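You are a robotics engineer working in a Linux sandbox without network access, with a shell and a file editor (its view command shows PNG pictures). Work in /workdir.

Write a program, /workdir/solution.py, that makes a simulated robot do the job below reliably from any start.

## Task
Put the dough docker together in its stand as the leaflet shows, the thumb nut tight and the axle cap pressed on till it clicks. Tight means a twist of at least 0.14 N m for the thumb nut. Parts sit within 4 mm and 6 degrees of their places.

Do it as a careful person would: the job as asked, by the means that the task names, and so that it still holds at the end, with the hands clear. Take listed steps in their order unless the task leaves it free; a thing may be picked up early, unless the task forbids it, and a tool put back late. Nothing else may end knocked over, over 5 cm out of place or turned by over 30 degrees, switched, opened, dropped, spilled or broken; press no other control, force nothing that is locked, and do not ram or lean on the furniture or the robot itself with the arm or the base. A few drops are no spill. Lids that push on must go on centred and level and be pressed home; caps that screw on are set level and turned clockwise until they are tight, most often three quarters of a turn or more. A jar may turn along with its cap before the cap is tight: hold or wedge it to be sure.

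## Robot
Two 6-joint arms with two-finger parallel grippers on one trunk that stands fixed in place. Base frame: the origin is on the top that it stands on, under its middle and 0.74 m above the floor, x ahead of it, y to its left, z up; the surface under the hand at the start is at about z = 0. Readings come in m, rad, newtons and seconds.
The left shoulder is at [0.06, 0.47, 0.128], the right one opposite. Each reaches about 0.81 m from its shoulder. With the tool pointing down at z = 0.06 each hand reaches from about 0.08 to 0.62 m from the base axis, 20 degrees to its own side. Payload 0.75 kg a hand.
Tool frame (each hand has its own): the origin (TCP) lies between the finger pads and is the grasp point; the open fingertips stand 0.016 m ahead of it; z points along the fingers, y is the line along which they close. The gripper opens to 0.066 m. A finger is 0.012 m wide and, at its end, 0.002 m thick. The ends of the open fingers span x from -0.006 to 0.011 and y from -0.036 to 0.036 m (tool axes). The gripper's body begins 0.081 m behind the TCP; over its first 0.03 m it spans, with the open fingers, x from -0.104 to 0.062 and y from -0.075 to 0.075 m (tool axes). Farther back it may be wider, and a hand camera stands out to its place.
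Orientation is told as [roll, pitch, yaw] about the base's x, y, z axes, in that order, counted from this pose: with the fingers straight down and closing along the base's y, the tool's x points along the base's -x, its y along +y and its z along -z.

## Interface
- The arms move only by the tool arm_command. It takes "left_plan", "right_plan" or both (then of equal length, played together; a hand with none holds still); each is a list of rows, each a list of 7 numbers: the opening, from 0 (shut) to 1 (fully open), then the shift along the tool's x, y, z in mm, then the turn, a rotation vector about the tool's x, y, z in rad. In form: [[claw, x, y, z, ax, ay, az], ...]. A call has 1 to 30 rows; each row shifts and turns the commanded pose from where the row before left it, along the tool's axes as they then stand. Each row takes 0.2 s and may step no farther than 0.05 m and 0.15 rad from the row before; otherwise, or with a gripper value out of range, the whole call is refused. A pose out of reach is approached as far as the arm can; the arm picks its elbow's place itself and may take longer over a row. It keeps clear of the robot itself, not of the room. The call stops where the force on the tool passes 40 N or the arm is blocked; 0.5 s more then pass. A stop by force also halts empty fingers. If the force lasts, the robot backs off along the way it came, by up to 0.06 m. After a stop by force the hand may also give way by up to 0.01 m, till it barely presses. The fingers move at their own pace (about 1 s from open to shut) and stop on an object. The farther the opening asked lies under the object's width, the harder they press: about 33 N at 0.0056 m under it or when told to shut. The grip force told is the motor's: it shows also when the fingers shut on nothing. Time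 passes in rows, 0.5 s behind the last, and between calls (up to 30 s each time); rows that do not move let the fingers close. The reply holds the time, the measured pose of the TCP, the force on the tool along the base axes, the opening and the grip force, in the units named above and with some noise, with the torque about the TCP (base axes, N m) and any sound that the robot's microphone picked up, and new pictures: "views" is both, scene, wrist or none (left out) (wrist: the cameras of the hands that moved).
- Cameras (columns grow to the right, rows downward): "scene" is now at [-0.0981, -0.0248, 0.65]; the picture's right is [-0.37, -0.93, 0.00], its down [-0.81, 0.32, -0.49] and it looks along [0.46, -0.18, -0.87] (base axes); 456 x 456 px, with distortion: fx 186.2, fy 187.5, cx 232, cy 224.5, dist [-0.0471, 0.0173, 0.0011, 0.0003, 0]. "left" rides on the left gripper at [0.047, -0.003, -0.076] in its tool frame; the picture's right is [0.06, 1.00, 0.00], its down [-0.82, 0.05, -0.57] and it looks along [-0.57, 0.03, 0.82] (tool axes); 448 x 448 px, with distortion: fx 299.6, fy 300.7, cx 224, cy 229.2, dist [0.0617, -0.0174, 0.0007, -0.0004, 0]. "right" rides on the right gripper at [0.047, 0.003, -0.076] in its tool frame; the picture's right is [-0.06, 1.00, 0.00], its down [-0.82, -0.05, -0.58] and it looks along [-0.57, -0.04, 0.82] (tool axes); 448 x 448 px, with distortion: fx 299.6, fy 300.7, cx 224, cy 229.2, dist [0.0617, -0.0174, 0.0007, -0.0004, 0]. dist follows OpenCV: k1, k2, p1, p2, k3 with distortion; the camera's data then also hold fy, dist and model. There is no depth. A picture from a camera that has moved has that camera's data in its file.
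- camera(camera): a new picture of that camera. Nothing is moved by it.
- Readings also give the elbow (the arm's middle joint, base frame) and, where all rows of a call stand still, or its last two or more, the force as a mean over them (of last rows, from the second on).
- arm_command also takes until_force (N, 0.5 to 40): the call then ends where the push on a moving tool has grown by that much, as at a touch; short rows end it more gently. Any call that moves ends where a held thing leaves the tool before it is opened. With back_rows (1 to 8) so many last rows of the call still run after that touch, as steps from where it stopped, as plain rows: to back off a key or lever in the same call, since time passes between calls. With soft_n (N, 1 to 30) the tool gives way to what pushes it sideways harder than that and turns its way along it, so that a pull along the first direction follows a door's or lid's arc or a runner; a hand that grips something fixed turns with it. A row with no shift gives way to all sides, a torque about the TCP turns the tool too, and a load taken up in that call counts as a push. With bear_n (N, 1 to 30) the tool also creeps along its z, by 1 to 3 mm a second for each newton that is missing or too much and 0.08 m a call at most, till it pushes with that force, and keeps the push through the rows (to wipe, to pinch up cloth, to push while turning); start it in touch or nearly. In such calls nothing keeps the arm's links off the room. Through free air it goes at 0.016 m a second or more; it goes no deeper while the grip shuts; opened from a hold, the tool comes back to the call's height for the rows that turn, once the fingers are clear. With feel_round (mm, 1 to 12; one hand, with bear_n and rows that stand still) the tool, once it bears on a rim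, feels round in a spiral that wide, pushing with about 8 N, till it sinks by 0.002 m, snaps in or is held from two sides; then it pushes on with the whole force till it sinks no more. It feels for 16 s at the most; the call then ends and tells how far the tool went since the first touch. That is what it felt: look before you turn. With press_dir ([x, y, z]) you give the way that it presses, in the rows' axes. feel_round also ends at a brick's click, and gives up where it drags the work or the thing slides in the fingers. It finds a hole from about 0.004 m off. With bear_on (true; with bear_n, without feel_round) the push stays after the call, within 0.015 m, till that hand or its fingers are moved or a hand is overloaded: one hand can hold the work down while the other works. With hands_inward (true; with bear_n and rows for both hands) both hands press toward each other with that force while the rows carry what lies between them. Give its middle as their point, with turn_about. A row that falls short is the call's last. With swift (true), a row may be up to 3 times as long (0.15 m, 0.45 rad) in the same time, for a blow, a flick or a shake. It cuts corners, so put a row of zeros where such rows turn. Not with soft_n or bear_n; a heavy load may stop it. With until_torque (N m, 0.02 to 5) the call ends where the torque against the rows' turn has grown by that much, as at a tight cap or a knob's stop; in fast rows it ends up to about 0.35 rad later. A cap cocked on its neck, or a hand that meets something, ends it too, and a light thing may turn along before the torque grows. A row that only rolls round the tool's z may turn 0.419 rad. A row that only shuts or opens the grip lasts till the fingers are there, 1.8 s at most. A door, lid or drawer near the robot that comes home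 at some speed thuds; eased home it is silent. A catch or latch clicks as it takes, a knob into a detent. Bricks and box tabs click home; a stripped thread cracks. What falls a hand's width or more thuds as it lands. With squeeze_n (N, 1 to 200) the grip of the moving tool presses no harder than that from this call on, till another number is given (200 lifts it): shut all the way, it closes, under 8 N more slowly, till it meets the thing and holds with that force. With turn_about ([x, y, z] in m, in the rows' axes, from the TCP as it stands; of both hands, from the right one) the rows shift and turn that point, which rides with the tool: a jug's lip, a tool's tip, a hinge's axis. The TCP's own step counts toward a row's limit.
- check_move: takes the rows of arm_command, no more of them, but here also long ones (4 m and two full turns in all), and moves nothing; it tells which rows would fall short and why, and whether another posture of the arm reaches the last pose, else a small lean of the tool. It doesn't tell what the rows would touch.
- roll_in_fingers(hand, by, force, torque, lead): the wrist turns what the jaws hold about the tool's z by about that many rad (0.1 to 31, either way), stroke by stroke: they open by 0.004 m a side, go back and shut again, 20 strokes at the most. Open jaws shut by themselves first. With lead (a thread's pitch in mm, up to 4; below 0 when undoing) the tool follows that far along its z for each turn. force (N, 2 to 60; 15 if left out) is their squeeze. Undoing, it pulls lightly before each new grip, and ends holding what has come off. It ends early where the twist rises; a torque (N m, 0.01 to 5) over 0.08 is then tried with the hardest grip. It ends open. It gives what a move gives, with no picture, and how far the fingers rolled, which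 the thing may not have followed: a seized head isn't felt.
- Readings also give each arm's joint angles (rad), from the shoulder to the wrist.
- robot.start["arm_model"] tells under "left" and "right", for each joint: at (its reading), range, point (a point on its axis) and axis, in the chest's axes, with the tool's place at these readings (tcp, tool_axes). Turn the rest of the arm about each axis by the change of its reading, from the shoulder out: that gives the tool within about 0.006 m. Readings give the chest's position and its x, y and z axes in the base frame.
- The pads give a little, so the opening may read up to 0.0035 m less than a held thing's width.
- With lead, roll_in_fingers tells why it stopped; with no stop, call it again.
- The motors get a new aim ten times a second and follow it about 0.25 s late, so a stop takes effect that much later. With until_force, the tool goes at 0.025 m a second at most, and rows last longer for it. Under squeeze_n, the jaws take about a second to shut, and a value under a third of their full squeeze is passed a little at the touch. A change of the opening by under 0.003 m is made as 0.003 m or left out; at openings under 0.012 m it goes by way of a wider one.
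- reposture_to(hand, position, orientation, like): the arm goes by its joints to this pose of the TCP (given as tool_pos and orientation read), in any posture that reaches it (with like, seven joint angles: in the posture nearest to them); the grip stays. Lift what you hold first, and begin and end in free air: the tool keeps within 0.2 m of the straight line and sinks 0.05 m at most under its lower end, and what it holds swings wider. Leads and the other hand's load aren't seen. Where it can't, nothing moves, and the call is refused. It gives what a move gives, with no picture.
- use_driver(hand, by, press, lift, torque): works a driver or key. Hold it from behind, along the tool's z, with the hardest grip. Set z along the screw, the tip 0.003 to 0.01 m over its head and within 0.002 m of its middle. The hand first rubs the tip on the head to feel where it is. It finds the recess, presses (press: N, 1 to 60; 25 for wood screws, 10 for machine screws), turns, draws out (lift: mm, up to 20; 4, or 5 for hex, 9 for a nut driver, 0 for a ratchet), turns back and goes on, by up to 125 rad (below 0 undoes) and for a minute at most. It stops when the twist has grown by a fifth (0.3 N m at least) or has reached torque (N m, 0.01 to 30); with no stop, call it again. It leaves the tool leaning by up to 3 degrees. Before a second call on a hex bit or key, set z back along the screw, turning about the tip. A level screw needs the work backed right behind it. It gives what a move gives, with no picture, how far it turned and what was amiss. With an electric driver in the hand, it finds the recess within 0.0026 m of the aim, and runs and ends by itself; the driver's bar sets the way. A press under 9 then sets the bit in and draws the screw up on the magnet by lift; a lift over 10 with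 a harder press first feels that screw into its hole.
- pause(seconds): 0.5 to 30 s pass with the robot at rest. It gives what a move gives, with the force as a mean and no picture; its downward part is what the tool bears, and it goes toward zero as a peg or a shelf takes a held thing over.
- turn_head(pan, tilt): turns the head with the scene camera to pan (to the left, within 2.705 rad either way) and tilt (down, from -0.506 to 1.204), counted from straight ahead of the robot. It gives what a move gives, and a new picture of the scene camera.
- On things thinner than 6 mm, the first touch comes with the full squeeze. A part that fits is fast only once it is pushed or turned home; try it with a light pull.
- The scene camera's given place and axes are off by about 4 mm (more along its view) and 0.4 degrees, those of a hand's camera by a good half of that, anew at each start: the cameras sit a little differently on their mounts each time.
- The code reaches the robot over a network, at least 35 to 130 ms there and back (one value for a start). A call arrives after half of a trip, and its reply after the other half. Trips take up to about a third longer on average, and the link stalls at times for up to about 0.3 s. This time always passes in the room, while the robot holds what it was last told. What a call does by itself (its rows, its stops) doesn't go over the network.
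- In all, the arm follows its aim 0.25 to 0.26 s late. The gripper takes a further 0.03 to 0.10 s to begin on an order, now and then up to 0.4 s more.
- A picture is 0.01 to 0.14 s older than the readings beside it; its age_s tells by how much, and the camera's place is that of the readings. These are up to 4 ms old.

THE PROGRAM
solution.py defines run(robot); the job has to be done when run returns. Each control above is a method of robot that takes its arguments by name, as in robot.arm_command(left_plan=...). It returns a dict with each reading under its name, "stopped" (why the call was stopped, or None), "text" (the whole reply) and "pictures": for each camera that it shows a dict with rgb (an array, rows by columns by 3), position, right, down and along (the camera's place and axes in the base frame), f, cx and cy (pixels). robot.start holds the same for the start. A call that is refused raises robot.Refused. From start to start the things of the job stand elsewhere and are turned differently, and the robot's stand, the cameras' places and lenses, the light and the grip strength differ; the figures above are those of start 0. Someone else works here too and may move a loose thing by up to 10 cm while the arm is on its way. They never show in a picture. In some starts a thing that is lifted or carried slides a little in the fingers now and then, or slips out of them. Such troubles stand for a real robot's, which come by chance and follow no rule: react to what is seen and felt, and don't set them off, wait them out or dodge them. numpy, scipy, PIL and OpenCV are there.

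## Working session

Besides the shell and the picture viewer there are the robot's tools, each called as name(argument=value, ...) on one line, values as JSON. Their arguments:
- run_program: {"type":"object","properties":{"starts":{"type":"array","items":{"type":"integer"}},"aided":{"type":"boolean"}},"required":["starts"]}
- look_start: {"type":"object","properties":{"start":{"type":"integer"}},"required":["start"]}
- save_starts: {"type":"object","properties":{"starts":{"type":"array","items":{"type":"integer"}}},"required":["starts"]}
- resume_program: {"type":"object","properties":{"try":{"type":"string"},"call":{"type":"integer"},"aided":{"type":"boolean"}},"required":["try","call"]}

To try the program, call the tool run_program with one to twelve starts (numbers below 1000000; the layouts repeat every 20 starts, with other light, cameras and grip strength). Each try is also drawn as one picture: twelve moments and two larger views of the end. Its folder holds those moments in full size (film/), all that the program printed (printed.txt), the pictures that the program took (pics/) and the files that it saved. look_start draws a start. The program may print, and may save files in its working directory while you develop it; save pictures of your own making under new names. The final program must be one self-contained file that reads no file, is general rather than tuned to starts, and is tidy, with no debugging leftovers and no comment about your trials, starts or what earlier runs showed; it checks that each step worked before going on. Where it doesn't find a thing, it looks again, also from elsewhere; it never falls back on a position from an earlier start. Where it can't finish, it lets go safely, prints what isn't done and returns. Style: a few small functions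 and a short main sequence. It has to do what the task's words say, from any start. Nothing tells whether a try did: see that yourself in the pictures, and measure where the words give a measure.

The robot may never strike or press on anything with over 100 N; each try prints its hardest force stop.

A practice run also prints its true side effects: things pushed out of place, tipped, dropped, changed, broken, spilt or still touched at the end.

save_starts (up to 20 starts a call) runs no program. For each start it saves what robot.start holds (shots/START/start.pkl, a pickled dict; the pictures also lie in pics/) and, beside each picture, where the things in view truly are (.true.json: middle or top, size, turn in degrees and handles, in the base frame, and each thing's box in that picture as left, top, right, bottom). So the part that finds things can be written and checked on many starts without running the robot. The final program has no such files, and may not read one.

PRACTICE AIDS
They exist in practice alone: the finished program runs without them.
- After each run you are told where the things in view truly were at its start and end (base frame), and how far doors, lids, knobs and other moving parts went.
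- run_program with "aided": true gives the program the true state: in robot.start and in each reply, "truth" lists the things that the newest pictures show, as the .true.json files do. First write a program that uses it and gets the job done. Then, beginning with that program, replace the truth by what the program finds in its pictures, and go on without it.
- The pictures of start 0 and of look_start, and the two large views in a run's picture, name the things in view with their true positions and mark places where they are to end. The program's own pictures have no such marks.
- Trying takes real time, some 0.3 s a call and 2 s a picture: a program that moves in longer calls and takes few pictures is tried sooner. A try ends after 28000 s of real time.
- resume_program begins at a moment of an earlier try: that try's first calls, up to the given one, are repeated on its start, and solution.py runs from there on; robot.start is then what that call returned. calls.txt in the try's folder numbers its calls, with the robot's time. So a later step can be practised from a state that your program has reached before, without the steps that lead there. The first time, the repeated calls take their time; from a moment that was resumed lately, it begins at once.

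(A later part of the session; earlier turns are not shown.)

run_program(starts=[183,190,191,192,193,194,195,196,197,198,199], aided=false)

```text
start 183: the program ran to its end; ended at 1684 s after 857 calls; force stops 0; side effects: none; picture: runs/050_start183/film.png
truly, at the start (base frame, m): docker frame middle [0.369, -0.104, 0.024], turned -90.0 degrees; end disc middle [0.31, -0.3, 0.025], turned -90.0 degrees; pin wheel middle [0.195, 0.162, 0.026], turned -90.0 degrees; spacer middle [0.185, -0.305, 0.025], turned -90.0 degrees; pin wheel middle [0.195, 0.072, 0.026], turned -90.0 degrees; spacer middle [0.185, -0.368, 0.025], turned -90.0 degrees; pin wheel middle [0.285, 0.162, 0.026], turned -90.0 degrees; spacer middle [0.245, -0.305, 0.025], turned -90.0 degrees; pin wheel middle [0.285, 0.072, 0.026], turned -90.0 degrees; spacer middle [0.245, -0.368, 0.025], turned -90.0 degrees; pin wheel middle [0.365, 0.117, 0.026], turned -90.0 degrees; end disc middle [0.31, -0.372, 0.025], turned -90.0 degrees; thumb nut middle [0.365, -0.288, 0.019], turned -83.0 degrees; axle cap middle [0.516, -0.367, 0.009], turned 98.0 degrees; docker stand middle [0.22, -0.13, 0.064], turned -90.0 degrees; docker drying board middle [0.305, -0.1, 0.014], turned -90.0 degrees
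truly, at the end (base frame, m): docker frame middle [0.219, -0.144, 0.11], turned -90.0 degrees; pin wheel middle [0.22, -0.055, 0.105], turned 1.0 degrees; pin wheel middle [0.22, -0.055, 0.062], turned 34.0 degrees; pin wheel middle [0.22, -0.056, 0.149], turned 1.0 degrees; pin wheel middle [0.22, -0.055, 0.084], turned -144.0 degrees; pin wheel middle [0.22, -0.055, 0.127], turned -110.0 degrees; end disc middle [0.22, -0.056, 0.16], turned -162.0 degrees; thumb nut middle [0.219, -0.055, 0.174], turned -75.0 degrees; axle cap middle [0.219, -0.055, 0.195], turned -98.0 degrees; docker stand middle [0.22, -0.13, 0.064], turned -90.0 degrees; docker drying board middle [0.305, -0.1, 0.014], turned -90.0 degrees
Trouble: the wheel does not go onto the axle

start 190: the program ran to its end; ended at 2026 s after 971 calls; force stops 0; side effects: none; picture: runs/050_start190/film.png
truly, at the start (base frame, m): docker frame middle [0.319, -0.054, 0.024], turned -90.0 degrees; end disc middle [0.26, -0.25, 0.025], turned -90.0 degrees; pin wheel middle [0.145, 0.212, 0.026], turned -90.0 degrees; spacer middle [0.135, -0.255, 0.025], turned -90.0 degrees; pin wheel middle [0.145, 0.122, 0.026], turned -90.0 degrees; spacer middle [0.135, -0.318, 0.025], turned -90.0 degrees; pin wheel middle [0.235, 0.212, 0.026], turned -90.0 degrees; spacer middle [0.195, -0.255, 0.025], turned -90.0 degrees; pin wheel middle [0.235, 0.122, 0.026], turned -90.0 degrees; spacer middle [0.195, -0.318, 0.025], turned -90.0 degrees; pin wheel middle [0.315, 0.167, 0.026], turned -90.0 degrees; end disc middle [0.26, -0.322, 0.025], turned -90.0 degrees; thumb nut middle [0.338, -0.266, 0.019], turned -46.0 degrees; axle cap middle [0.44, -0.217, 0.01], turned -21.0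 degrees; dough docker leaflet middle [0.545, -0.05, 0.133], turned -90.0 degrees
truly, at the end (base frame, m): docker frame middle [0.17, -0.093, 0.11], turned -90.0 degrees; pin wheel middle [0.17, -0.004, 0.105], turned -34.0 degrees; pin wheel middle [0.17, -0.004, 0.062], turned -35.0 degrees; spacer middle [0.17, -0.004, 0.138], turned -162.0 degrees; pin wheel middle [0.17, -0.004, 0.149], turned 108.0 degrees; pin wheel middle [0.17, -0.004, 0.084], turned 107.0 degrees; pin wheel middle [0.17, -0.004, 0.127], turned 0.0 degrees; end disc middle [0.17, -0.004, 0.16], turned -125.0 degrees; thumb nut middle [0.17, -0.004, 0.174], turned -28.0 degrees; axle cap middle [0.17, -0.004, 0.195], turned 40.0 degrees; docker stand middle [0.17, -0.079, 0.064], turned -90.0 degrees; docker drying board middle [0.255, -0.05, 0.014], turned -90.0 degrees
Trouble: the wheel does not go onto the axle
Trouble: the wheel does not go onto the axle
Trouble: the fingers have missed the wheel

start 191: the program ran to its end; ended at 1598 s after 807 calls; force stops 0; side effects: none; picture: runs/050_start191/film.png
truly, at the start (base frame, m): docker frame middle [0.319, -0.054, 0.024], turned -90.0 degrees; end disc middle [0.26, -0.25, 0.025], turned -90.0 degrees; pin wheel middle [0.145, 0.212, 0.026], turned -90.0 degrees; spacer middle [0.135, -0.255, 0.025], turned -90.0 degrees; pin wheel middle [0.145, 0.122, 0.026], turned -90.0 degrees; spacer middle [0.135, -0.318, 0.025], turned -90.0 degrees; pin wheel middle [0.235, 0.212, 0.026], turned -90.0 degrees; spacer middle [0.195, -0.255, 0.025], turned -90.0 degrees; pin wheel middle [0.235, 0.122, 0.026], turned -90.0 degrees; spacer middle [0.195, -0.318, 0.025], turned -90.0 degrees; pin wheel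 middle [0.315, 0.167, 0.026], turned -90.0 degrees; end disc middle [0.26, -0.322, 0.025], turned -90.0 degrees; thumb nut middle [0.34, -0.193, 0.019], turned -107.0 degrees; axle cap middle [0.38, -0.358, 0.021], turned 158.0 degrees; docker stand middle [0.17, -0.08, 0.064], turned -90.0 degrees
truly, at the end (base frame, m): docker frame middle [0.17, -0.093, 0.11], turned -90.0 degrees; pin wheel middle [0.17, -0.004, 0.105], turned -37.0 degrees; pin wheel middle [0.169, -0.004, 0.062], turned -36.0 degrees; pin wheel middle [0.171, -0.004, 0.149], turned -1.0 degrees; pin wheel middle [0.17, -0.004, 0.084], turned 107.0 degrees; pin wheel middle [0.171, -0.004, 0.127], turned -36.0 degrees; end disc middle [0.171, -0.004, 0.16], turned -161.0 degrees; thumb nut middle [0.171, -0.004, 0.174], turned 119.0 degrees; axle cap middle [0.171, -0.004, 0.195], turned -129.0 degrees; docker stand middle [0.17, -0.08, 0.064], turned -90.0 degrees; docker drying board middle [0.255, -0.05, 0.014], turned -90.0 degrees; dough docker leaflet middle [0.538, -0.084, 0.133], turned -91.0 degrees
Trouble: the wheel does not go onto the axle

start 192: the program ran to its end; ended at 1591 s after 812 calls; force stops 0; side effects: none; picture: runs/050_start192/film.png
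truly, at the start (base frame, m): docker frame middle [0.369, -0.054, 0.024], turned -90.0 degrees; end disc middle [0.31, -0.25, 0.025], turned -90.0 degrees; pin wheel middle [0.195, 0.212, 0.026], turned -90.0 degrees; spacer middle [0.185, -0.255, 0.025], turned -90.0 degrees; pin wheel middle [0.195, 0.122, 0.026], turned -90.0 degrees; spacer middle [0.185, -0.318, 0.025], turned -90.0 degrees; pin wheel middle [0.285, 0.212, 0.026], turned -90.0 degrees; spacer middle [0.245, -0.255, 0.025], turned -90.0 degrees; pin wheel middle [0.285, 0.122, 0.026], turned -90.0 degrees; spacer middle [0.245, -0.318, 0.025], turned -90.0 degrees; pin wheel middle [0.365, 0.167, 0.026], turned -90.0 degrees; end disc middle [0.31, -0.322, 0.025], turned -90.0 degrees; thumb nut middle [0.369, -0.22, 0.019], turned -144.0 degrees; axle cap middle [0.416, -0.327, 0.021], turned 45.0 degrees; docker stand middle [0.22, -0.08, 0.064], turned -90.0 degrees; docker drying board middle [0.305, -0.05, 0.014], turned -90.0 degrees
truly, at the end (base frame, m): docker frame middle [0.22, -0.094, 0.11], turned -91.0 degrees; pin wheel middle [0.221, -0.005, 0.105], turned -36.0 degrees; pin wheel middle [0.22, -0.005, 0.062], turned -36.0 degrees; pin wheel middle [0.221, -0.005, 0.149], turned -1.0 degrees; pin wheel middle [0.22, -0.005, 0.084], turned -146.0 degrees; pin wheel middle [0.221, -0.005, 0.127], turned -1.0 degrees; end disc middle [0.221, -0.005, 0.16], turned -172.0 degrees; thumb nut middle [0.221, -0.005, 0.174], turned -81.0 degrees; axle cap middle [0.221, -0.005, 0.195], turned -135.0 degrees; docker stand middle [0.22, -0.08, 0.064], turned -90.0 degrees; docker drying board middle [0.305, -0.05, 0.014], turned -90.0 degrees

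start 193: the program ran to its end; ended at 1586 s after 786 calls; force stops 0; side effects: none; picture: runs/050_start193/film.png
truly, at the start (base frame, m): docker frame middle [0.319, -0.054, 0.024], turned -90.0 degrees; end disc middle [0.26, -0.25, 0.025], turned -90.0 degrees; pin wheel middle [0.145, 0.212, 0.026], turned -90.0 degrees; spacer middle [0.135, -0.255, 0.025], turned -90.0 degrees; pin wheel middle [0.145, 0.122, 0.026], turned -90.0 degrees; spacer middle [0.135, -0.318, 0.025], turned -90.0 degrees; pin wheel middle [0.235, 0.212, 0.026], turned -90.0 degrees; spacer middle [0.195, -0.255, 0.025], turned -90.0 degrees; pin wheel middle [0.235, 0.122, 0.026], turned -90.0 degrees; spacer middle [0.195, -0.318, 0.025], turned -90.0 degrees; pin wheel middle [0.315, 0.167, 0.026], turned -90.0 degrees; end disc middle [0.26, -0.322, 0.025], turned -90.0 degrees; thumb nut middle [0.239, -0.188, 0.019], turned 21.0 degrees; axle cap middle [0.303, -0.297, 0.021], turned 16.0 degrees; docker stand middle [0.17, -0.08, 0.064], turned -90.0 degrees; docker drying board middle [0.255, -0.05, 0.014], turned -90.0 degrees
truly, at the end (base frame, m): docker frame middle [0.17, -0.094, 0.11], turned -91.0 degrees; pin wheel middle [0.171, -0.004, 0.105], turned -38.0 degrees; pin wheel middle [0.171, -0.004, 0.062], turned -37.0 degrees; pin wheel middle [0.171, -0.004, 0.149], turned -2.0 degrees; pin wheel middle [0.171, -0.004, 0.084], turned 106.0 degrees; pin wheel middle [0.171, -0.005, 0.127], turned -74.0 degrees; end disc middle [0.171, -0.005, 0.16], turned -21.0 degrees; thumb nut middle [0.172, -0.005, 0.174], turned -11.0 degrees; axle cap middle [0.172, -0.005, 0.195], turned 52.0 degrees; docker stand middle [0.17, -0.08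, 0.064], turned -90.0 degrees; docker drying board middle [0.255, -0.05, 0.014], turned -90.0 degrees

start 194: the program ran to its end; ended at 1552 s after 753 calls; force stops 0; side effects: none; picture: runs/050_start194/film.png
truly, at the start (base frame, m): docker frame middle [0.369, -0.104, 0.024], turned -90.0 degrees; end disc middle [0.31, -0.3, 0.025], turned -90.0 degrees; pin wheel middle [0.195, 0.162, 0.026], turned -90.0 degrees; spacer middle [0.185, -0.305, 0.025], turned -90.0 degrees; pin wheel middle [0.195, 0.072, 0.026], turned -90.0 degrees; spacer middle [0.185, -0.368, 0.025], turned -90.0 degrees; pin wheel middle [0.285, 0.162, 0.026], turned -90.0 degrees; spacer middle [0.245, -0.305, 0.025], turned -90.0 degrees; pin wheel middle [0.285, 0.072, 0.026], turned -90.0 degrees; spacer middle [0.245, -0.368, 0.025], turned -90.0 degrees; pin wheel middle [0.365, 0.117, 0.026], turned -90.0 degrees; end disc middle [0.31, -0.372, 0.025], turned -90.0 degrees; thumb nut middle [0.394, -0.234, 0.019], turned 41.0 degrees; axle cap middle [0.325, -0.429, 0.009], turned 3.0 degrees; docker stand middle [0.22, -0.13, 0.064], turned -90.0 degrees; docker drying board middle [0.305, -0.1, 0.014], turned -90.0 degrees
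truly, at the end (base frame, m): docker frame middle [0.219, -0.144, 0.11], turned -90.0 degrees; pin wheel middle [0.219, -0.055, 0.105], turned -1.0 degrees; pin wheel middle [0.219, -0.055, 0.062], turned 178.0 degrees; pin wheel middle [0.218, -0.055, 0.149], turned 1.0 degrees; pin wheel middle [0.219, -0.055, 0.084], turned -143.0 degrees; pin wheel middle [0.218, -0.055, 0.127], turned -107.0 degrees; end disc middle [0.218, -0.055, 0.16], turned -160.0 degrees; thumb nut middle [0.218, -0.055, 0.174], turned 84.0 degrees; axle cap middle [0.218, -0.055, 0.195], turned -143.0 degrees; docker stand middle [0.22, -0.129, 0.064], turned -90.0 degrees; docker drying board middle [0.305, -0.1, 0.014], turned -90.0 degrees

start 195: the program ran to its end; ended at 1693 s after 857 calls; force stops 0; side effects: none; picture: runs/050_start195/film.png
truly, at the start (base frame, m): docker frame middle [0.319, -0.054, 0.024], turned -90.0 degrees; end disc middle [0.26, -0.25, 0.025], turned -90.0 degrees; pin wheel middle [0.145, 0.212, 0.026], turned -90.0 degrees; spacer middle [0.135, -0.255, 0.025], turned -90.0 degrees; pin wheel middle [0.145, 0.122, 0.026], turned -90.0 degrees; spacer middle [0.135, -0.318, 0.025], turned -90.0 degrees; pin wheel middle [0.235, 0.212, 0.026], turned -90.0 degrees; spacer middle [0.195, -0.255, 0.025], turned -90.0 degrees; pin wheel middle [0.235, 0.122, 0.026], turned -90.0 degrees; spacer middle [0.195, -0.318, 0.025], turned -90.0 degrees; pin wheel middle [0.315, 0.167, 0.026], turned -90.0 degrees; end disc middle [0.26, -0.322, 0.025], turned -90.0 degrees; thumb nut middle [0.265, -0.194, 0.019], turned -164.0 degrees; axle cap middle [0.344, -0.358, 0.021], turned -21.0 degrees; docker stand middle [0.17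, -0.08, 0.064], turned -90.0 degrees; docker drying board middle [0.255, -0.05, 0.014], turned -90.0 degrees
truly, at the end (base frame, m): docker frame middle [0.17, -0.095, 0.11], turned -90.0 degrees; pin wheel middle [0.171, -0.006, 0.105], turned 1.0 degrees; pin wheel middle [0.171, -0.005, 0.062], turned 144.0 degrees; pin wheel middle [0.171, -0.006, 0.149], turned 1.0 degrees; pin wheel middle [0.171, -0.006, 0.084], turned -145.0 degrees; pin wheel middle [0.171, -0.005, 0.127], turned 2.0 degrees; end disc middle [0.171, -0.006, 0.16], turned -161.0 degrees; thumb nut middle [0.171, -0.006, 0.174], turned -156.0 degrees; axle cap middle [0.171, -0.006, 0.195], turned -129.0 degrees; docker stand middle [0.17, -0.08, 0.064], turned -90.0 degrees; docker drying board middle [0.255, -0.05, 0.014], turned -90.0 degrees
Trouble: stopped in row 1 (left hand): the held thing left the tool
Trouble: the wheel does not go onto the axle

start 196: the program ran to its end; ended at 1567 s after 794 calls; force stops 0; side effects: none; picture: runs/050_start196/film.png
truly, at the start (base frame, m): docker frame middle [0.319, -0.054, 0.024], turned -90.0 degrees; end disc middle [0.26, -0.25, 0.025], turned -90.0 degrees; pin wheel middle [0.145, 0.212, 0.026], turned -90.0 degrees; spacer middle [0.135, -0.255, 0.025], turned -90.0 degrees; pin wheel middle [0.145, 0.122, 0.026], turned -90.0 degrees; spacer middle [0.135, -0.318, 0.025], turned -90.0 degrees; pin wheel middle [0.235, 0.212, 0.026], turned -90.0 degrees; spacer middle [0.195, -0.255, 0.025], turned -90.0 degrees; pin wheel middle [0.235, 0.122, 0.026], turned -90.0 degrees; spacer middle [0.195, -0.318, 0.025], turned -90.0 degrees; pin wheel middle [0.315, 0.167, 0.026], turned -90.0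 degrees; end disc middle [0.26, -0.322, 0.025], turned -90.0 degrees; thumb nut middle [0.318, -0.2, 0.019], turned -117.0 degrees; axle cap middle [0.346, -0.348, 0.021], turned -132.0 degrees; docker stand middle [0.17, -0.08, 0.064], turned -90.0 degrees; docker drying board middle [0.255, -0.05, 0.014], turned -90.0 degrees
truly, at the end (base frame, m): docker frame middle [0.17, -0.095, 0.11], turned -91.0 degrees; pin wheel middle [0.171, -0.005, 0.105], turned -38.0 degrees; pin wheel middle [0.17, -0.006, 0.062], turned -36.0 degrees; pin wheel middle [0.171, -0.006, 0.149], turned -1.0 degrees; pin wheel middle [0.17, -0.006, 0.084], turned 110.0 degrees; pin wheel middle [0.171, -0.006, 0.127], turned -1.0 degrees; end disc middle [0.171, -0.006, 0.16], turned -164.0 degrees; thumb nut middle [0.171, -0.006, 0.174], turned -54.0 degrees; axle cap middle [0.171, -0.006, 0.195], turned -95.0 degrees; docker stand middle [0.17, -0.08, 0.064], turned -90.0 degrees; docker drying board middle [0.255, -0.05, 0.014], turned -90.0 degrees

start 197: the program ran to its end; ended at 1675 s after 833 calls; force stops 0; side effects: none; picture: runs/050_start197/film.png
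truly, at the start (base frame, m): docker frame middle [0.319, -0.054, 0.024], turned -90.0 degrees; end disc middle [0.26, -0.25, 0.025], turned -90.0 degrees; pin wheel middle [0.145, 0.212, 0.026], turned -90.0 degrees; spacer middle [0.135, -0.255, 0.025], turned -90.0 degrees; pin wheel middle [0.145, 0.122, 0.026], turned -90.0 degrees; spacer middle [0.135, -0.318, 0.025], turned -90.0 degrees; pin wheel middle [0.235, 0.212, 0.026], turned -90.0 degrees; spacer middle [0.195, -0.255, 0.025], turned -90.0 degrees; pin wheel middle [0.235, 0.122, 0.026], turned -90.0 degrees; spacer middle [0.195, -0.318, 0.025], turned -90.0 degrees; pin wheel middle [0.315, 0.167, 0.026], turned -90.0 degrees; end disc middle [0.26, -0.322, 0.025], turned -90.0 degrees; thumb nut middle [0.399, -0.185, 0.019], turned 125.0 degrees; axle cap middle [0.37, -0.335, 0.021], turned -19.0 degrees; docker stand middle [0.17, -0.08, 0.064], turned -90.0 degrees; docker drying board middle [0.255, -0.05, 0.014], turned -90.0 degrees
truly, at the end (base frame, m): docker frame middle [0.17, -0.095, 0.11], turned -90.0 degrees; pin wheel middle [0.17, -0.006, 0.105], turned -37.0 degrees; pin wheel middle [0.17, -0.005, 0.062], turned -33.0 degrees; pin wheel middle [0.17, -0.006, 0.149], turned 0.0 degrees; pin wheel middle [0.17, -0.005, 0.084], turned 109.0 degrees; pin wheel middle [0.17, -0.006, 0.127], turned -108.0 degrees; end disc middle [0.171, -0.006, 0.16], turned -163.0 degrees; thumb nut middle [0.171, -0.006, 0.174], turned -52.0 degrees; axle cap middle [0.171, -0.006, 0.195], turned -162.0 degrees; docker stand middle [0.17, -0.08, 0.064], turned -90.0 degrees; docker drying board middle [0.255, -0.05, 0.014], turned -90.0 degrees
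Trouble: stopped in row 6 (left hand): the held thing left the tool

start 198: the program ran to its end; ended at 1512 s after 794 calls; force stops 0; side effects: none; picture: runs/050_start198/film.png
truly, at the start (base frame, m): docker frame middle [0.319, -0.054, 0.024], turned -90.0 degrees; end disc middle [0.26, -0.25, 0.025], turned -90.0 degrees; pin wheel middle [0.145, 0.212, 0.026], turned -90.0 degrees; spacer middle [0.135, -0.255, 0.025], turned -90.0 degrees; pin wheel middle [0.145, 0.122, 0.026], turned -90.0 degrees; spacer middle [0.135, -0.318, 0.025], turned -90.0 degrees; pin wheel middle [0.235, 0.212, 0.026], turned -90.0 degrees; spacer middle [0.195, -0.255, 0.025], turned -90.0 degrees; pin wheel middle [0.235, 0.122, 0.026], turned -90.0 degrees; spacer middle [0.195, -0.318, 0.025], turned -90.0 degrees; pin wheel middle [0.315, 0.167, 0.026], turned -90.0 degrees; end disc middle [0.26, -0.322, 0.025], turned -90.0 degrees; thumb nut middle [0.406, -0.268, 0.019], turned 18.0 degrees; axle cap middle [0.372, -0.317, 0.021], turned 124.0 degrees
truly, at the end (base frame, m): docker frame middle [0.171, -0.092, 0.11], turned -91.0 degrees; pin wheel middle [0.172, -0.003, 0.105], turned -37.0 degrees; pin wheel middle [0.171, -0.003, 0.062], turned -38.0 degrees; pin wheel middle [0.173, -0.003, 0.149], turned -1.0 degrees; pin wheel middle [0.172, -0.003, 0.084], turned 109.0 degrees; pin wheel middle [0.173, -0.003, 0.127], turned 0.0 degrees; end disc middle [0.173, -0.003, 0.16], turned -169.0 degrees; thumb nut middle [0.173, -0.003, 0.174], turned 70.0 degrees; axle cap middle [0.174, -0.004, 0.195], turned 126.0 degrees; docker stand middle [0.17, -0.079, 0.064], turned -90.0 degrees; docker drying board middle [0.255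, -0.05, 0.014], turned -90.0 degrees

start 199: the program ran to its end; ended at 1585 s after 793 calls; force stops 0; side effects: none; picture: runs/050_start199/film.png
truly, at the start (base frame, m): docker frame middle [0.319, -0.054, 0.024], turned -90.0 degrees; end disc middle [0.26, -0.25, 0.025], turned -90.0 degrees; pin wheel middle [0.145, 0.212, 0.026], turned -90.0 degrees; spacer middle [0.135, -0.255, 0.025], turned -90.0 degrees; pin wheel middle [0.145, 0.122, 0.026], turned -90.0 degrees; spacer middle [0.135, -0.318, 0.025], turned -90.0 degrees; pin wheel middle [0.235, 0.212, 0.026], turned -90.0 degrees; spacer middle [0.195, -0.255, 0.025], turned -90.0 degrees; pin wheel middle [0.235, 0.122, 0.026], turned -90.0 degrees; spacer middle [0.195, -0.318, 0.025], turned -90.0 degrees; pin wheel middle [0.315, 0.167, 0.026], turned -90.0 degrees; end disc middle [0.26, -0.322, 0.025], turned -90.0 degrees; thumb nut middle [0.398, -0.26, 0.019], turned 25.0 degrees; axle cap middle [0.209, -0.357, 0.021], turned -119.0 degrees
truly, at the end (base frame, m): docker frame middle [0.17, -0.094, 0.11], turned -91.0 degrees; pin wheel middle [0.172, -0.005, 0.105], turned -37.0 degrees; pin wheel middle [0.172, -0.004, 0.062], turned -36.0 degrees; pin wheel middle [0.173, -0.004, 0.149], turned -1.0 degrees; pin wheel middle [0.171, -0.005, 0.084], turned 108.0 degrees; pin wheel middle [0.172, -0.004, 0.127], turned -2.0 degrees; end disc middle [0.173, -0.004, 0.16], turned -168.0 degrees; thumb nut middle [0.173, -0.005, 0.174], turned 73.0 degrees; axle cap middle [0.173, -0.005, 0.195], turned -88.0 degrees; docker stand middle [0.17, -0.079, 0.064], turned -90.0 degrees; docker drying board middle [0.255, -0.05, 0.014], turned -90.0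 degrees
```

```bash
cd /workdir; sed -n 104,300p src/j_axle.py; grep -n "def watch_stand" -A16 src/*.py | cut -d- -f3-
```

```text
        axis = measure_load(arm, sight_axle(bench, arm, at(0.012), arm.load[1].p))
        arm.ease(bench.frame @ at(0.002), mouth(), -0.008 * Z)
        before = bench.frame.inverse() @ arm.pose() @ mouth() - TIP * Z  # dbg
        for depth in (0.004, 0.009):
            arm.creep(bench.frame @ at(-min(depth, inside() + 0.0065)), mouth(), arm.way)
            tilt = norm(measure_load(arm, [arm.look()]) - axis)
            tipped = tilt > 0.1 + 60 * max(inside() - 0.007, 0)  # an axle that fills the hole blurs the measure
            print('  before', (before * 1000).round(1), 'depth', depth, 'inside %.1f' % (inside() * 1000), 'tipped %.2f' % tilt)  # dbg
            if tipped:
                break
        if inside() > 0.0045 and not tipped:
            return mouth()
        arm.move(arm.pose() + 0.014 * Z, 0.005)
        if tipped:
            break
    raise Failed(f'the {kind} does not go onto the axle')


def slide(bench, arm, mouth, height):
    """Takes a part down the axle till its mouth is at a height, or till it sticks."""
    for _ in range(3):
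        left = (bench.frame.inverse() @ arm.pose() @ mouth)[2] - height
        if left < 0.002 or not arm.move(arm.pose() + -left * bench.frame.R[:, 2], 0.005, until_force=14)['stopped']:
            break


def rise(bench, arm):
    """Opens the fingers, draws them back and takes them up past the axle's tip."""
    arm.release()
    back = arm.pose() @ Pose(-0.025 * Z)
    up = back + max(TIP + 0.04 - (bench.frame.inverse() @ back.p)[2], 0) * bench.frame.R[:, 2]
    arm.follow(arm.chain(arm.q, [back, up], 0.01) or arm.line(back, 0.01))


def over_axle(bench, arm, height, lean, gap):
    """The best pose for a tool at some height over the axle's tip."""
    tip = bench.frame @ (TIP * Z)
    _, way = best_way(bench, arm, [(0, [Pose(tip + height * Z, leaning(yaw, lean))]) for yaw in np.arange(20) * np.pi / 10], gap)
    if not way:
        raise Failed('there is no room over the axle')
    return way[0]


def height_off(bench, arm, kind):
    """How far a new part on the axle is above its place, or None if it is not to be seen there."""
    arm.grip(0.05)
    views = sight_axle(bench, arm, bench.frame.inverse() @ over_axle(bench, arm, 0.045, RING_LEAN, 0.05), 0.01 * Z, kind)
    top = place_of(bench.stack + [kind])
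    fits = [fit(views, on_top(kind), bench.frame @ Pose((top + more) * Z), [0.001, 0.001, 0.002, 0, 0, 0], (3, 2, 1.5))
            for more in (0, 0.004, 0.008)[:3 if kind in ('nut', 'cap') else 1]]
    pose, share, _ = max(fits, key=lambda result: result[1])
    off = bench.frame.inverse() @ pose.p - top * Z
    under = coloured(views, bench.stack[-1], bench.frame @ Pose(stack_top(bench.stack) * Z)) if bench.stack else 0
    print('  on axle', kind, (off * 1000).round(1), 'share %.2f colour %.2f under %.2f' % (share, coloured(views, kind, pose), under))  # dbg
    if kind == 'wheel':
        return 0 if coloured(views, kind, pose) > 0.5 > under else None
    return off[2] if share + 0.5 * coloured(views, kind, pose) > (0.88 if kind == 'nut' else 0.7) else None


def nut_grip(bench, arm, height):
    """The tool's pose on the nut, with the fingers closing along the line on which the frame can rock."""
    grip = bench.frame @ Pose((place_of(ORDER[:-1]) + height + 0.0075) * Z)
    return min((grip @ Pose(R=leaning(yaw)) for yaw in (np.pi / 2, -np.pi / 2)), key=lambda goal: abs(arm.inverse(goal)[5] + 1.2))


def grip_nut(arm, goal):
    for _ in range(2):
        if norm(arm.pose().p - goal.p) > 0.0022:
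            arm.ease(goal, 0 * Z, -0.006 * Z)
    if abs(arm.pose().p[2] - goal.p[2]) < 0.004:
        arm.grip(0)
    if abs(arm.gap - 2 * RADIUS['nut'] + 0.0015) > 0.003:
        raise Failed('the fingers have missed the nut')
    arm.slacken()


def take_nut(bench, arm, height):
    """Takes the nut where it is on the axle and sets the frame upright by it."""
    goal = nut_grip(bench, arm, height)
    arm.grip(FULL_GAP)
    bench.travel(arm, goal + 0.045 * Z)
    arm.move(goal + 0.006 * Z, 0.006)
    grip_nut(arm, goal)
    seat = bench.stand @ SEAT
    note_tip(bench, seat @ (seat.inverse() @ bench.frame @ (TIP * Z) * [0, 1, 1]))
    for _ in range(2):
        arm.move(nut_grip(bench, arm, height), 0.003)
    arm.slacken()


def tighten(arm):
    """Turns the held nut on in small steps till it is tight. Tells if it is, or was firm for long where the fingers slip."""
    def twist():
        return -arm.pose().R[:, 2] @ arm.send([np.zeros(6)])[arm.name + '_ft_torque']

    twists = [0]
    while twists[-1] < TIGHT and len(twists) < 32:
        arm.send([[0, 0, 0, 0, 0, 0.02]])
        now = twist()
        twists.append(np.mean([twist() for _ in range(4)]) if now > 0.18 else now)
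        print('   step q6 %.3f T %.3f' % (arm.q[5], twists[-1]), arm.gap)  # dbg
    return twists[-1] >= TIGHT or np.sum(np.array(twists) > FIRM) > 3


def screw_nut(bench, arm, height):
    """Turns the nut down in half turns, then tight."""
    take_nut(bench, arm, height)
    snug = height < 0.001
    for _ in range(24):
        start = arm.q[5]
        if snug and tighten(arm):
            return
        step = [0, 0, 0.05 * PITCH * 1000 / (2 * np.pi), 0, 0, 0.05]
        snug = bool(arm.send([step] * int(min(2.9 - arm.q[5], np.pi) / 0.05), until_torque=0.1)['stopped'])
        height = max(height - (arm.q[5] - start) * PITCH / (2 * np.pi), 0)
        print('  stroke %.2f..%.2f' % (start, arm.q[5]), desc((bench.stand @ SEAT).inverse() @ arm.pose())[:20], 'height %.1f' % (height * 1000), arm.gap)  # dbg
        if arm.gap < 0.024:
            raise Failed('the nut has slipped from the fingers')
        goal = nut_grip(bench, arm, height)
        arm.grip(0.056)
        arm.follow(arm.arc(arm.q, np.r_[arm.q[:5], arm.inverse(goal)[5] - arm.error[5]], 2))
        grip_nut(arm, goal)
    raise Failed('the nut does not get tight')


def press_home(bench, arm, point, forces):
    """Presses down the axle with a point of the tool, harder each time, till there is a click."""
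    for force in forces:
        if not bench.cap_clicked():
            arm.press(point, -force * bench.frame.R[:, 2])


def press_cap(bench, arm, height):
    """Presses the cap, which stands on the axle, with the tips of the shut fingers."""
    arm.grip(0)
    top = over_axle(bench, arm, HEIGHT['cap'] - CAP_DEPTH + height + 0.03, 0.0, 0.0) + -0.03 * Z
    goal = top @ Pose(-FINGERTIPS)
    bench.travel(arm, goal + 0.03 * Z)
    arm.ease(goal + 0.005 * Z, FINGERTIPS, -0.008 * Z)
    arm.creep(goal + -0.001 * Z, FINGERTIPS, arm.way)
    press_home(bench, arm, FINGERTIPS, (6, 13, 20, 27))
    arm.move(arm.pose() + 0.025 * Z, 0.01)


def put_on(bench, kind):
    """Fetches a part and lets it down the axle. Gives the arm that did so."""
    arm, spin = fetch(bench, kind)
    bench.clicks = sum(arm.clicks for arm in bench.arms)
    mouth = thread(bench, arm, spin)
    arm.load = None
    if kind == 'cap':
        press_home(bench, arm, mouth, (5, 8, 11))
    else:
        slide(bench, arm, mouth, TIP - slide_depth(bench, kind))
    rise(bench, arm)
    return arm


def add_part(bench, kind):
    """Puts the next part on the axle. After a mishap it first looks whether the part is there already."""
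    arm = bench.by_reach(bench.frame.p)[0]
    off = height_off(bench, arm, kind) if bench.round else None
    if off is None:
        arm = put_on(bench, kind)
        off = height_off(bench, arm, kind)
    if off is not None and kind == 'nut':
        screw_nut(bench, arm, off)
        rise(bench, arm)
        off = height_off(bench, arm, kind)
    if off is not None and kind == 'cap' and not bench.cap_clicked():
        press_cap(bench, arm, off)
        off = height_off(bench, arm, kind)
    if off is None or abs(off) > 0.003:
        raise Failed(f'the {kind} is not in its place')
    if kind == 'cap' and not bench.cap_clicked():
        raise Failed('the cap has not clicked')
    bench.stack.append(kind)


def set_upright(bench):
    """Straightens the frame if it leans in its stand."""
    arm, seat = bench.by_reach(bench.frame.p)[0], bench.stand @ SEAT
    for attempt in range(4):
        if attempt or bench.round:
            arm.grip(0.05)
            sight_axle(bench, arm, bench.frame.inverse() @ over_axle(bench, arm, 0.045, RING_LEAN, 0.05), 0.01 * Z)
        if abs(seat.inverse() @ bench.frame @ (TIP * Z))[0] < 0.002 + 0.0005 * attempt:
            return
        take_nut(bench, arm, 0)
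        rise(bench, arm)
    raise Failed('the frame leans in its stand')
src/h_frame.py:58:def watch_stand(bench, arm):
    """Measures the stand again, or finds it anew if it has been moved. Gives the pictures."""
    for _ in range(2):
        views = side_views(bench, arm)
        stand, share, _ = fit(views, stand_shape, bench.stand, [0.004, 0.004, 0.0005, 0, 0, 0.04], (6, 4, 3, 2, 1.5))
        print('stand', desc(bench.stand), desc(stand), 'share %.2f' % share, len(views))  # dbg
        bench.stand = stand if share > 0.5 else bench.find('stand', stand_in, bench.stand.p)
        if share > 0.5:
            if bench.other(arm).load:
                bench.park(arm)
            return views
    raise Failed('the stand is not to be seen')


def upright_frame_in(views, guess):
    """The frame near a pose, or None."""
    pose, share, _ = refit(views, upright_frame, guess, [0.002] * 3 + [0.02] * 3, tries=20)
```

View /workdir/runs/050_start198/film.png

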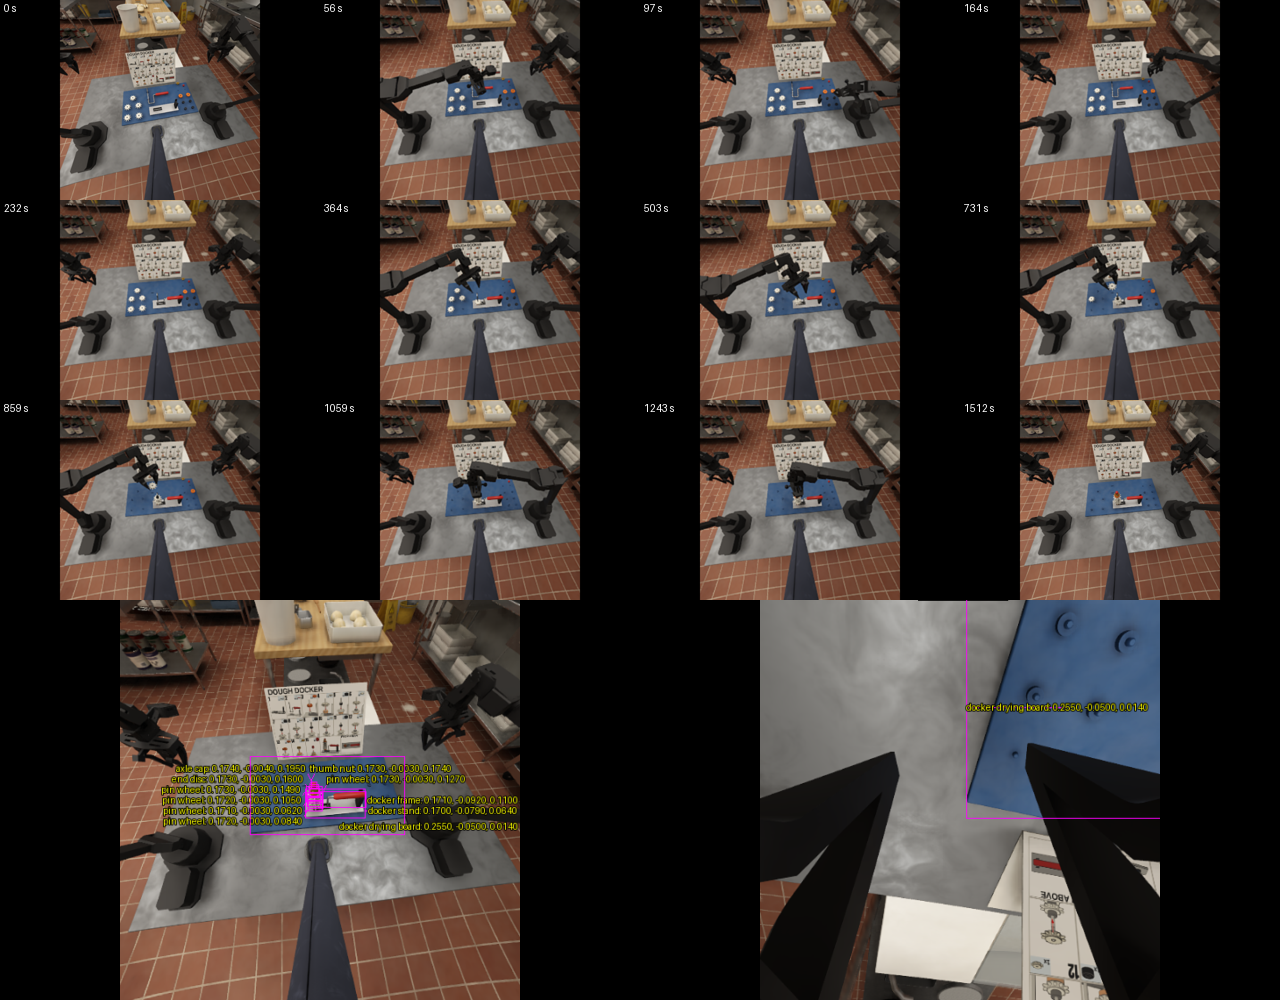

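```bash
cd /workdir && for s in 198 199 196; do echo == $s; tail -42 runs/050_start$s/calls.txt | awk '{printf "%s:%s ",$1,substr($4,1,6)}'; echo; ls runs/050_start$s/pics | grep png | tail -14 | tr '\n' ' '; echo; done
```

```text
== 198
753:arm_co 754:arm_co 755:arm_co 756:arm_co 757:arm_co 758:arm_co 759:arm_co 760:arm_co 761:arm_co 762:arm_co 763:arm_co 764:arm_co 765:arm_co 766:arm_co 767:arm_co 768:arm_co 769:arm_co 770:arm_co 771:arm_co 772:arm_co 773:arm_co 774:arm_co 775:arm_co 776:arm_co 777:arm_co 778:arm_co 779:arm_co 780:arm_co 781:arm_co 782:arm_co 783:arm_co 784:arm_co 785:arm_co 786:arm_co 787:arm_co 788:arm_co 789:arm_co 790:arm_co 791:arm_co 792:arm_co 793:arm_co 794:arm_co 
585_right.png 587_right.png 594_right.png 596_right.png 814_right.png 816_right.png 820_right.png 830_right.png 833_right.png 835_right.png 842_right.png 844_right.png 852_right.png 854_right.png 
== 199
752:arm_co 753:arm_co 754:arm_co 755:arm_co 756:arm_co 757:arm_co 758:arm_co 759:arm_co 760:arm_co 761:arm_co 762:arm_co 763:arm_co 764:arm_co 765:arm_co 766:arm_co 767:arm_co 768:arm_co 769:arm_co 770:arm_co 771:arm_co 772:arm_co 773:arm_co 774:arm_co 775:arm_co 776:arm_co 777:arm_co 778:arm_co 779:arm_co 780:arm_co 781:arm_co 782:arm_co 783:arm_co 784:arm_co 785:arm_co 786:arm_co 787:arm_co 788:arm_co 789:arm_co 790:arm_co 791:arm_co 792:arm_co 793:arm_co 
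603_right.png 605_right.png 791_right.png 794_right.png 797_right.png 807_right.png 810_right.png 812_right.png 819_right.png 821_right.png 829_right.png 831_right.png 851_right.png 853_right.png 
== 196
753:arm_co 754:arm_co 755:arm_co 756:arm_co 757:arm_co 758:arm_co 759:arm_co 760:arm_co 761:arm_co 762:arm_co 763:arm_co 764:arm_co 765:arm_co 766:arm_co 767:arm_co 768:arm_co 769:arm_co 770:arm_co 771:arm_co 772:arm_co 773:arm_co 774:arm_co 775:arm_co 776:arm_co 777:arm_co 778:arm_co 779:arm_co 780:arm_co 781:arm_co 782:arm_co 783:arm_co 784:arm_co 785:arm_co 786:arm_co 787:arm_co 788:arm_co 789:arm_co 790:arm_co 791:arm_co 792:arm_co 793:arm_co 794:arm_co 
629_right.png 631_right.png 638_right.png 640_right.png 815_right.png 817_right.png 820_right.png 830_right.png 833_right.png 835_right.png 842_right.png 845_right.png 853_right.png 855_right.png 
```

```bash
cd /workdir && sed -n 1,57p src/h_frame.py; sed -n 76,127p src/h_frame.py; grep -n "def stand_shape" -A22 src/d_parts.py | cut -d- -f2-; grep -n "def tip_in" -A36 src/d_parts.py | cut -d- -f2-; ls runs | cut -c1-3 | uniq -c | tail -24 | tr '\n' ' '; ls runs/*/log.pkl | cut -c6-8 | uniq -c | tr '\n' ' '
```

```text
# ---------------------------------------------------------------- seating the frame

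def frame_grip(bench, arm):
    """The tool's pose on the handle that leaves most room on the whole way into the stand."""
    things, seat, options = bench.obstacles(arm, bench.frame), bench.stand @ SEAT, []
    for face, roll, lean, flip, distance in product((1, -1), (0.0, 0.17), (0.0, 0.15, 0.3, 0.45), (1, -1), (0.09, 0.105)):
        R = turn((roll - np.pi / 2) * face * Y) @ turn(lean * X) @ turn(np.pi * Y) @ turn(flip * np.pi / 2 * Z)
        grip = Pose(on_handle(distance), R) @ Pose([-0.003, 0, -0.008 - 0.014 * roll])
        poses = [frame @ grip for frame in (bench.frame + 0.13 * Z, seat + 0.06 * Z, seat)] + [seat @ grip @ Pose(-0.03 * Z)]
        q = arm.joints(bench.frame @ grip)
        path = None if q is None else arm.chain(q, poses, 0.04)
        room = min(clearance(arm, q, things, 0.036) for q in [q] + path) if path else 0
        if room > 0.002:
            options.append((min(room, 0.027) - 0.01 * roll - 0.003 * lean - 0.05 * distance, grip))
    return max(options, key=lambda option: option[0], default=(0, None))[1]


def take_frame(bench):
    """Takes the frame by its handle and lifts it. Gives the arm that holds it."""
    for arm in bench.by_reach(bench.frame @ HANDLE_MIDDLE):
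        grip = frame_grip(bench, arm)
        if grip:
            break
    else:
        raise Failed('there is no room to take the frame')
    goal = bench.frame @ grip
    arm.grip(0.037)
    bench.travel(arm, goal @ Pose(-0.07 * Z))
    view = arm.look()
    seen, share, _ = fit([view], upright_frame, bench.frame, [0.001, 0.002, 0.002, 0.01, 0.002, 0.002])
    along = seen @ between(on_handle(HANDLE_START + 0.005), on_handle(HANDLE_END - 0.005), 12)
    red = np.sum(likeness('cap', view.colour(along)) * view.shows(along)) / max(view.shows(along).sum(), 4)
    print('grip', arm.name, desc(grip), 'frame', desc(bench.frame), desc(seen), 'share %.2f red %.2f' % (share, red))  # dbg
    if share < 0.35 or red < 0.6 or norm(seen @ grip.p - goal.p) > 0.004:
        raise Failed('the frame is not where it was')
    arm.ease(goal @ Pose(-0.012 * Z), 0 * Z, 0.01 * goal.R[:, 2])
    arm.creep(goal, 0 * Z, arm.way)
    arm.grip(0)
    if abs(arm.gap - 2 * HANDLE_RADIUS + 0.001) > 0.003:
        raise Failed('the fingers have missed the handle')
    arm.load = 'frame', arm.pose().inverse() @ bench.frame
    bench.last_seen, bench.lifted_from, bench.frame = goal.p, arm.pose(), None
    arm.move(arm.pose() + 0.03 * Z, 0.01)
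    arm.move(arm.pose() + min(0.1, 0.16 - arm.pose().p[2]) * Z)
    return arm


def side_views(bench, arm):
    """Pictures of the stand from two or three sides."""
    target = bench.stand @ SEAT @ [0, -0.04, 0.06]
    views = [bench.look_at(arm, target, 0.25, lean, 0, sway) for lean, sway in ((0.45, -0.4), (0.4, 0.0), (0.3, 0.4))]
    views = [view for view in views if view]
    return views if len(views) > 1 else bench.look_round(arm, target, 0.27)


    if share < 0.6:
        pose, share, _ = refit(views, upright_frame, guess, [0.006] * 3 + [0.1] * 3, (12, 8, 5, 3, 2, 1.5), 60)
        print(' frame', desc(guess.inverse() @ pose), 'share %.2f' % share)  # dbg
    return pose if share > 0.55 else None


def lower_frame(bench, arm):
    """Brings the held frame over the stand, has the other hand look at both, and sets it in."""
    for _ in range(4):
        watch_stand(bench, bench.other(arm))
        seat = bench.stand @ SEAT
        arm.move((seat + 0.06 * Z) @ arm.load[1].inverse())
        arm.move((seat + 0.028 * Z) @ arm.load[1].inverse(), 0.008)
        bench.frame = arm.pose() @ arm.load[1]
        frame = upright_frame_in(watch_stand(bench, bench.other(arm)) + [arm.look()], bench.frame)
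        if not frame:
            raise Failed('the frame is not to be seen in the hand')
        seat, held = bench.stand @ SEAT, arm.pose().inverse() @ frame
        arm.load = 'frame', held
        if norm(frame.p - seat.p - 0.028 * Z) < 0.012:
            arm.ease((seat + 0.015 * Z) @ held.inverse(), held.p, -0.008 * Z)
            arm.creep((seat + 0.001 * Z) @ held.inverse(), held.p, arm.way)
            print('at', desc(seat.inverse() @ arm.pose() @ held))  # dbg
            if norm(arm.pose() @ held.p - seat.p) < 0.006:
                bench.frame = seat
                arm.release()
                return arm.move(arm.pose() @ Pose(-0.03 * Z), 0.01)
        arm.move(arm.pose() + 0.04 * Z, 0.01)
    raise Failed('the frame does not go into the stand')


def is_seated(bench, arm):
    """Looks whether the frame is in the stand, and notes how it is there."""
    views = watch_stand(bench, arm)
    bench.frame = upright_frame_in(views, bench.stand @ SEAT)
    if not bench.frame:
        return False
    off = (bench.stand @ SEAT).inverse() @ bench.frame
    print('seated', desc(off))  # dbg
    return norm(off.p) < 0.004 and abs(off.R[2, 1]) < 0.03 and norm(turn_of(off.R)) < 0.11


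def seat_frame(bench):
    bench.stand = bench.stand or bench.find('stand', stand_in, bench.board.p)
    if bench.round and is_seated(bench, bench.left):
        return
    start = bench.board.p if bench.last_seen is None else bench.last_seen
    bench.frame = bench.frame or bench.find('frame', frame_in, start, HANDLE_MIDDLE / 2 + 0.04 * Z)
    arm = take_frame(bench)
    lower_frame(bench, arm)
    if not is_seated(bench, bench.other(arm)):
        raise Failed('the frame does not sit in the stand')
262:def stand_shape(eye):
    corners = PLATE * [[1, -1, 0], [1, 1, 0], [-1, 1, 0], [-1, -1, 0]]
    rows = [edge(0.95 * a + 0.05 * b, 0.05 * a + 0.95 * b, 16, -X) for a, b in zip(corners, corners[1:])]
    for side in (1, -1):
        x, y = 0.0104 * side, 0.0508 + 0.0347 * side
        wall, stop = 0.0138 * ((eye[0] - x) * side < 0), 0.0074 * ((eye[1] - y) * side < 0)
        rows.append(edge([x, 0.0508 - 0.029 * side, wall], [x, 0.0508 + 0.029 * side, wall], 10, -DARKER))
        rows.append(edge([0.004 * side, y, stop], [-0.004 * side, y, stop], 6, -DARKER))
    post = np.array([[x, y, 0] for x in (0.0186, -0.0186) for y in (-0.1025, -0.0895)])
    angles = wrap(np.array([heading(corner - eye) for corner in post]) - heading(post.mean(0) - eye))
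    rows += [edge(corner + 0.01 * Z, corner + 0.085 * Z, 12) for corner in post[[np.argmin(angles), np.argmax(angles)]]]
    return np.vstack(rows)


def oblong_in(view, kind, height, middle, reach, size):
    """A level pose, its y along the length, for the patch of a kind's colour that is nearest a size."""
    points, colours, shown = from_above(view, height, middle, reach)
    mask = cv2.morphologyEx(np.uint8(likeness(kind, colours) * shown > 0.5), cv2.MORPH_OPEN, np.ones((5, 5)))
    count, labels = cv2.connectedComponents(mask)
    boxes = [cv2.minAreaRect(np.float32(points[labels == i][:, :2])) for i in range(1, count)]
    boxes = [box for box in boxes if np.all(np.abs(np.sort(box[1]) - size) < 0.012 + 0.1 * np.array(size))]
    if not boxes:
        return None
237:def tip_in(views, seat, tops, bare=True):
    """The tip of a seated frame's axle, and how clear it is.

    A bare tip is a plain flat with an edge all round. The kinds and heights of parts that may be uppermost help to find it.
    """
    leans = (np.arange(-44, 45)[:, None, None] * X + np.arange(-13, 14)[:, None] * Y).reshape(-1, 3) @ seat.R.T * 0.00045
    rims = [on_edges(views, on_top(kind), seat @ Pose(height * Z), leans * height / TIP) for kind, height in tops]
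    rims, guess = np.max(rims + [np.zeros(len(leans))], 0), seat @ (TIP * Z)
    if not bare:
        return guess + leans[np.argmax(rims)], rims.max()
    shifts = np.vstack([leans + z * Z for z in np.linspace(-0.003, 0.003, 7)])
    score, inside = 0, np.vstack([rim(0.0008, 0, 4), rim(0.0019, 0, 8)])[:, :3]
    for view in views:
        rows = tip_shape(view.camera.p - guess)
        points, moves = guess + rows[:, :3], (view.project(guess + shifts) - view.project(guess))[:, None]
        power = view.contrast(view.project(points) + moves, view.normals(points, rows[:, 3:6]), rows[:, 6:])
        slope = np.hypot(*(norm(view.sample(image, view.project(guess + inside) + moves)) for image in (view.across, view.down)))
        score = score + (np.tanh(power / 14).mean(1) - np.tanh(slope / 14).mean(1)) / len(views)
    support = np.tile(cv2.dilate(rims.reshape(89, 27), np.ones((9, 9))).ravel(), 7)
    best = np.argmax(score + 0.6 * support)
    tip_in.last = score[best], support[best], np.median(rims), np.max((score + 0.6 * support)[norm((shifts - shifts[best])[:, :2]) > 0.003])  # dbg
    pose = fit(views, tip_shape, Pose(guess + shifts[best]), [0.0005, 0.0005, 0.0007, 0, 0, 0], (1.5, 1, 1))[0]
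    return pose.p, score[best] + 0.6 * (support[best] - np.median(rims))


def stand_shape(eye):
    corners = PLATE * [[1, -1, 0], [1, 1, 0], [-1, 1, 0], [-1, -1, 0]]
    rows = [edge(0.95 * a + 0.05 * b, 0.05 * a + 0.95 * b, 16, -X) for a, b in zip(corners, corners[1:])]
    for side in (1, -1):
        x, y = 0.0104 * side, 0.0508 + 0.0347 * side
        wall, stop = 0.0138 * ((eye[0] - x) * side < 0), 0.0074 * ((eye[1] - y) * side < 0)
        rows.append(edge([x, 0.0508 - 0.029 * side, wall], [x, 0.0508 + 0.029 * side, wall], 10, -DARKER))
        rows.append(edge([0.004 * side, y, stop], [-0.004 * side, y, stop], 6, -DARKER))
    post = np.array([[x, y, 0] for x in (0.0186, -0.0186) for y in (-0.1025, -0.0895)])
    angles = wrap(np.array([heading(corner - eye) for corner in post]) - heading(post.mean(0) - eye))
    rows += [edge(corner + 0.01 * Z, corner + 0.085 * Z, 12) for corner in post[[np.argmin(angles), np.argmax(angles)]]]
    return np.vstack(rows)
      1 017       6 018       4 019       1 020       1 021       1 022       1 023       6 024       8 025      12 026      10 027       5 028       6 029      10 030       6 031      10 032      10 043       6 044      10 045       6 046       6 047      10 048       4 049      11 050       1 003       1 004       2 005       3 006       1 007       1 008       8 009       1 010       1 011       1 012       1 013       2 014       1 015       1 016       1 017       6 018       4 019       1 020       1 021       1 022       1 023       6 024       8 025      12 026      10 027       5 028       6 029      10 030       6 031      10 043       6 044       6 046       6 047       4 049 
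```

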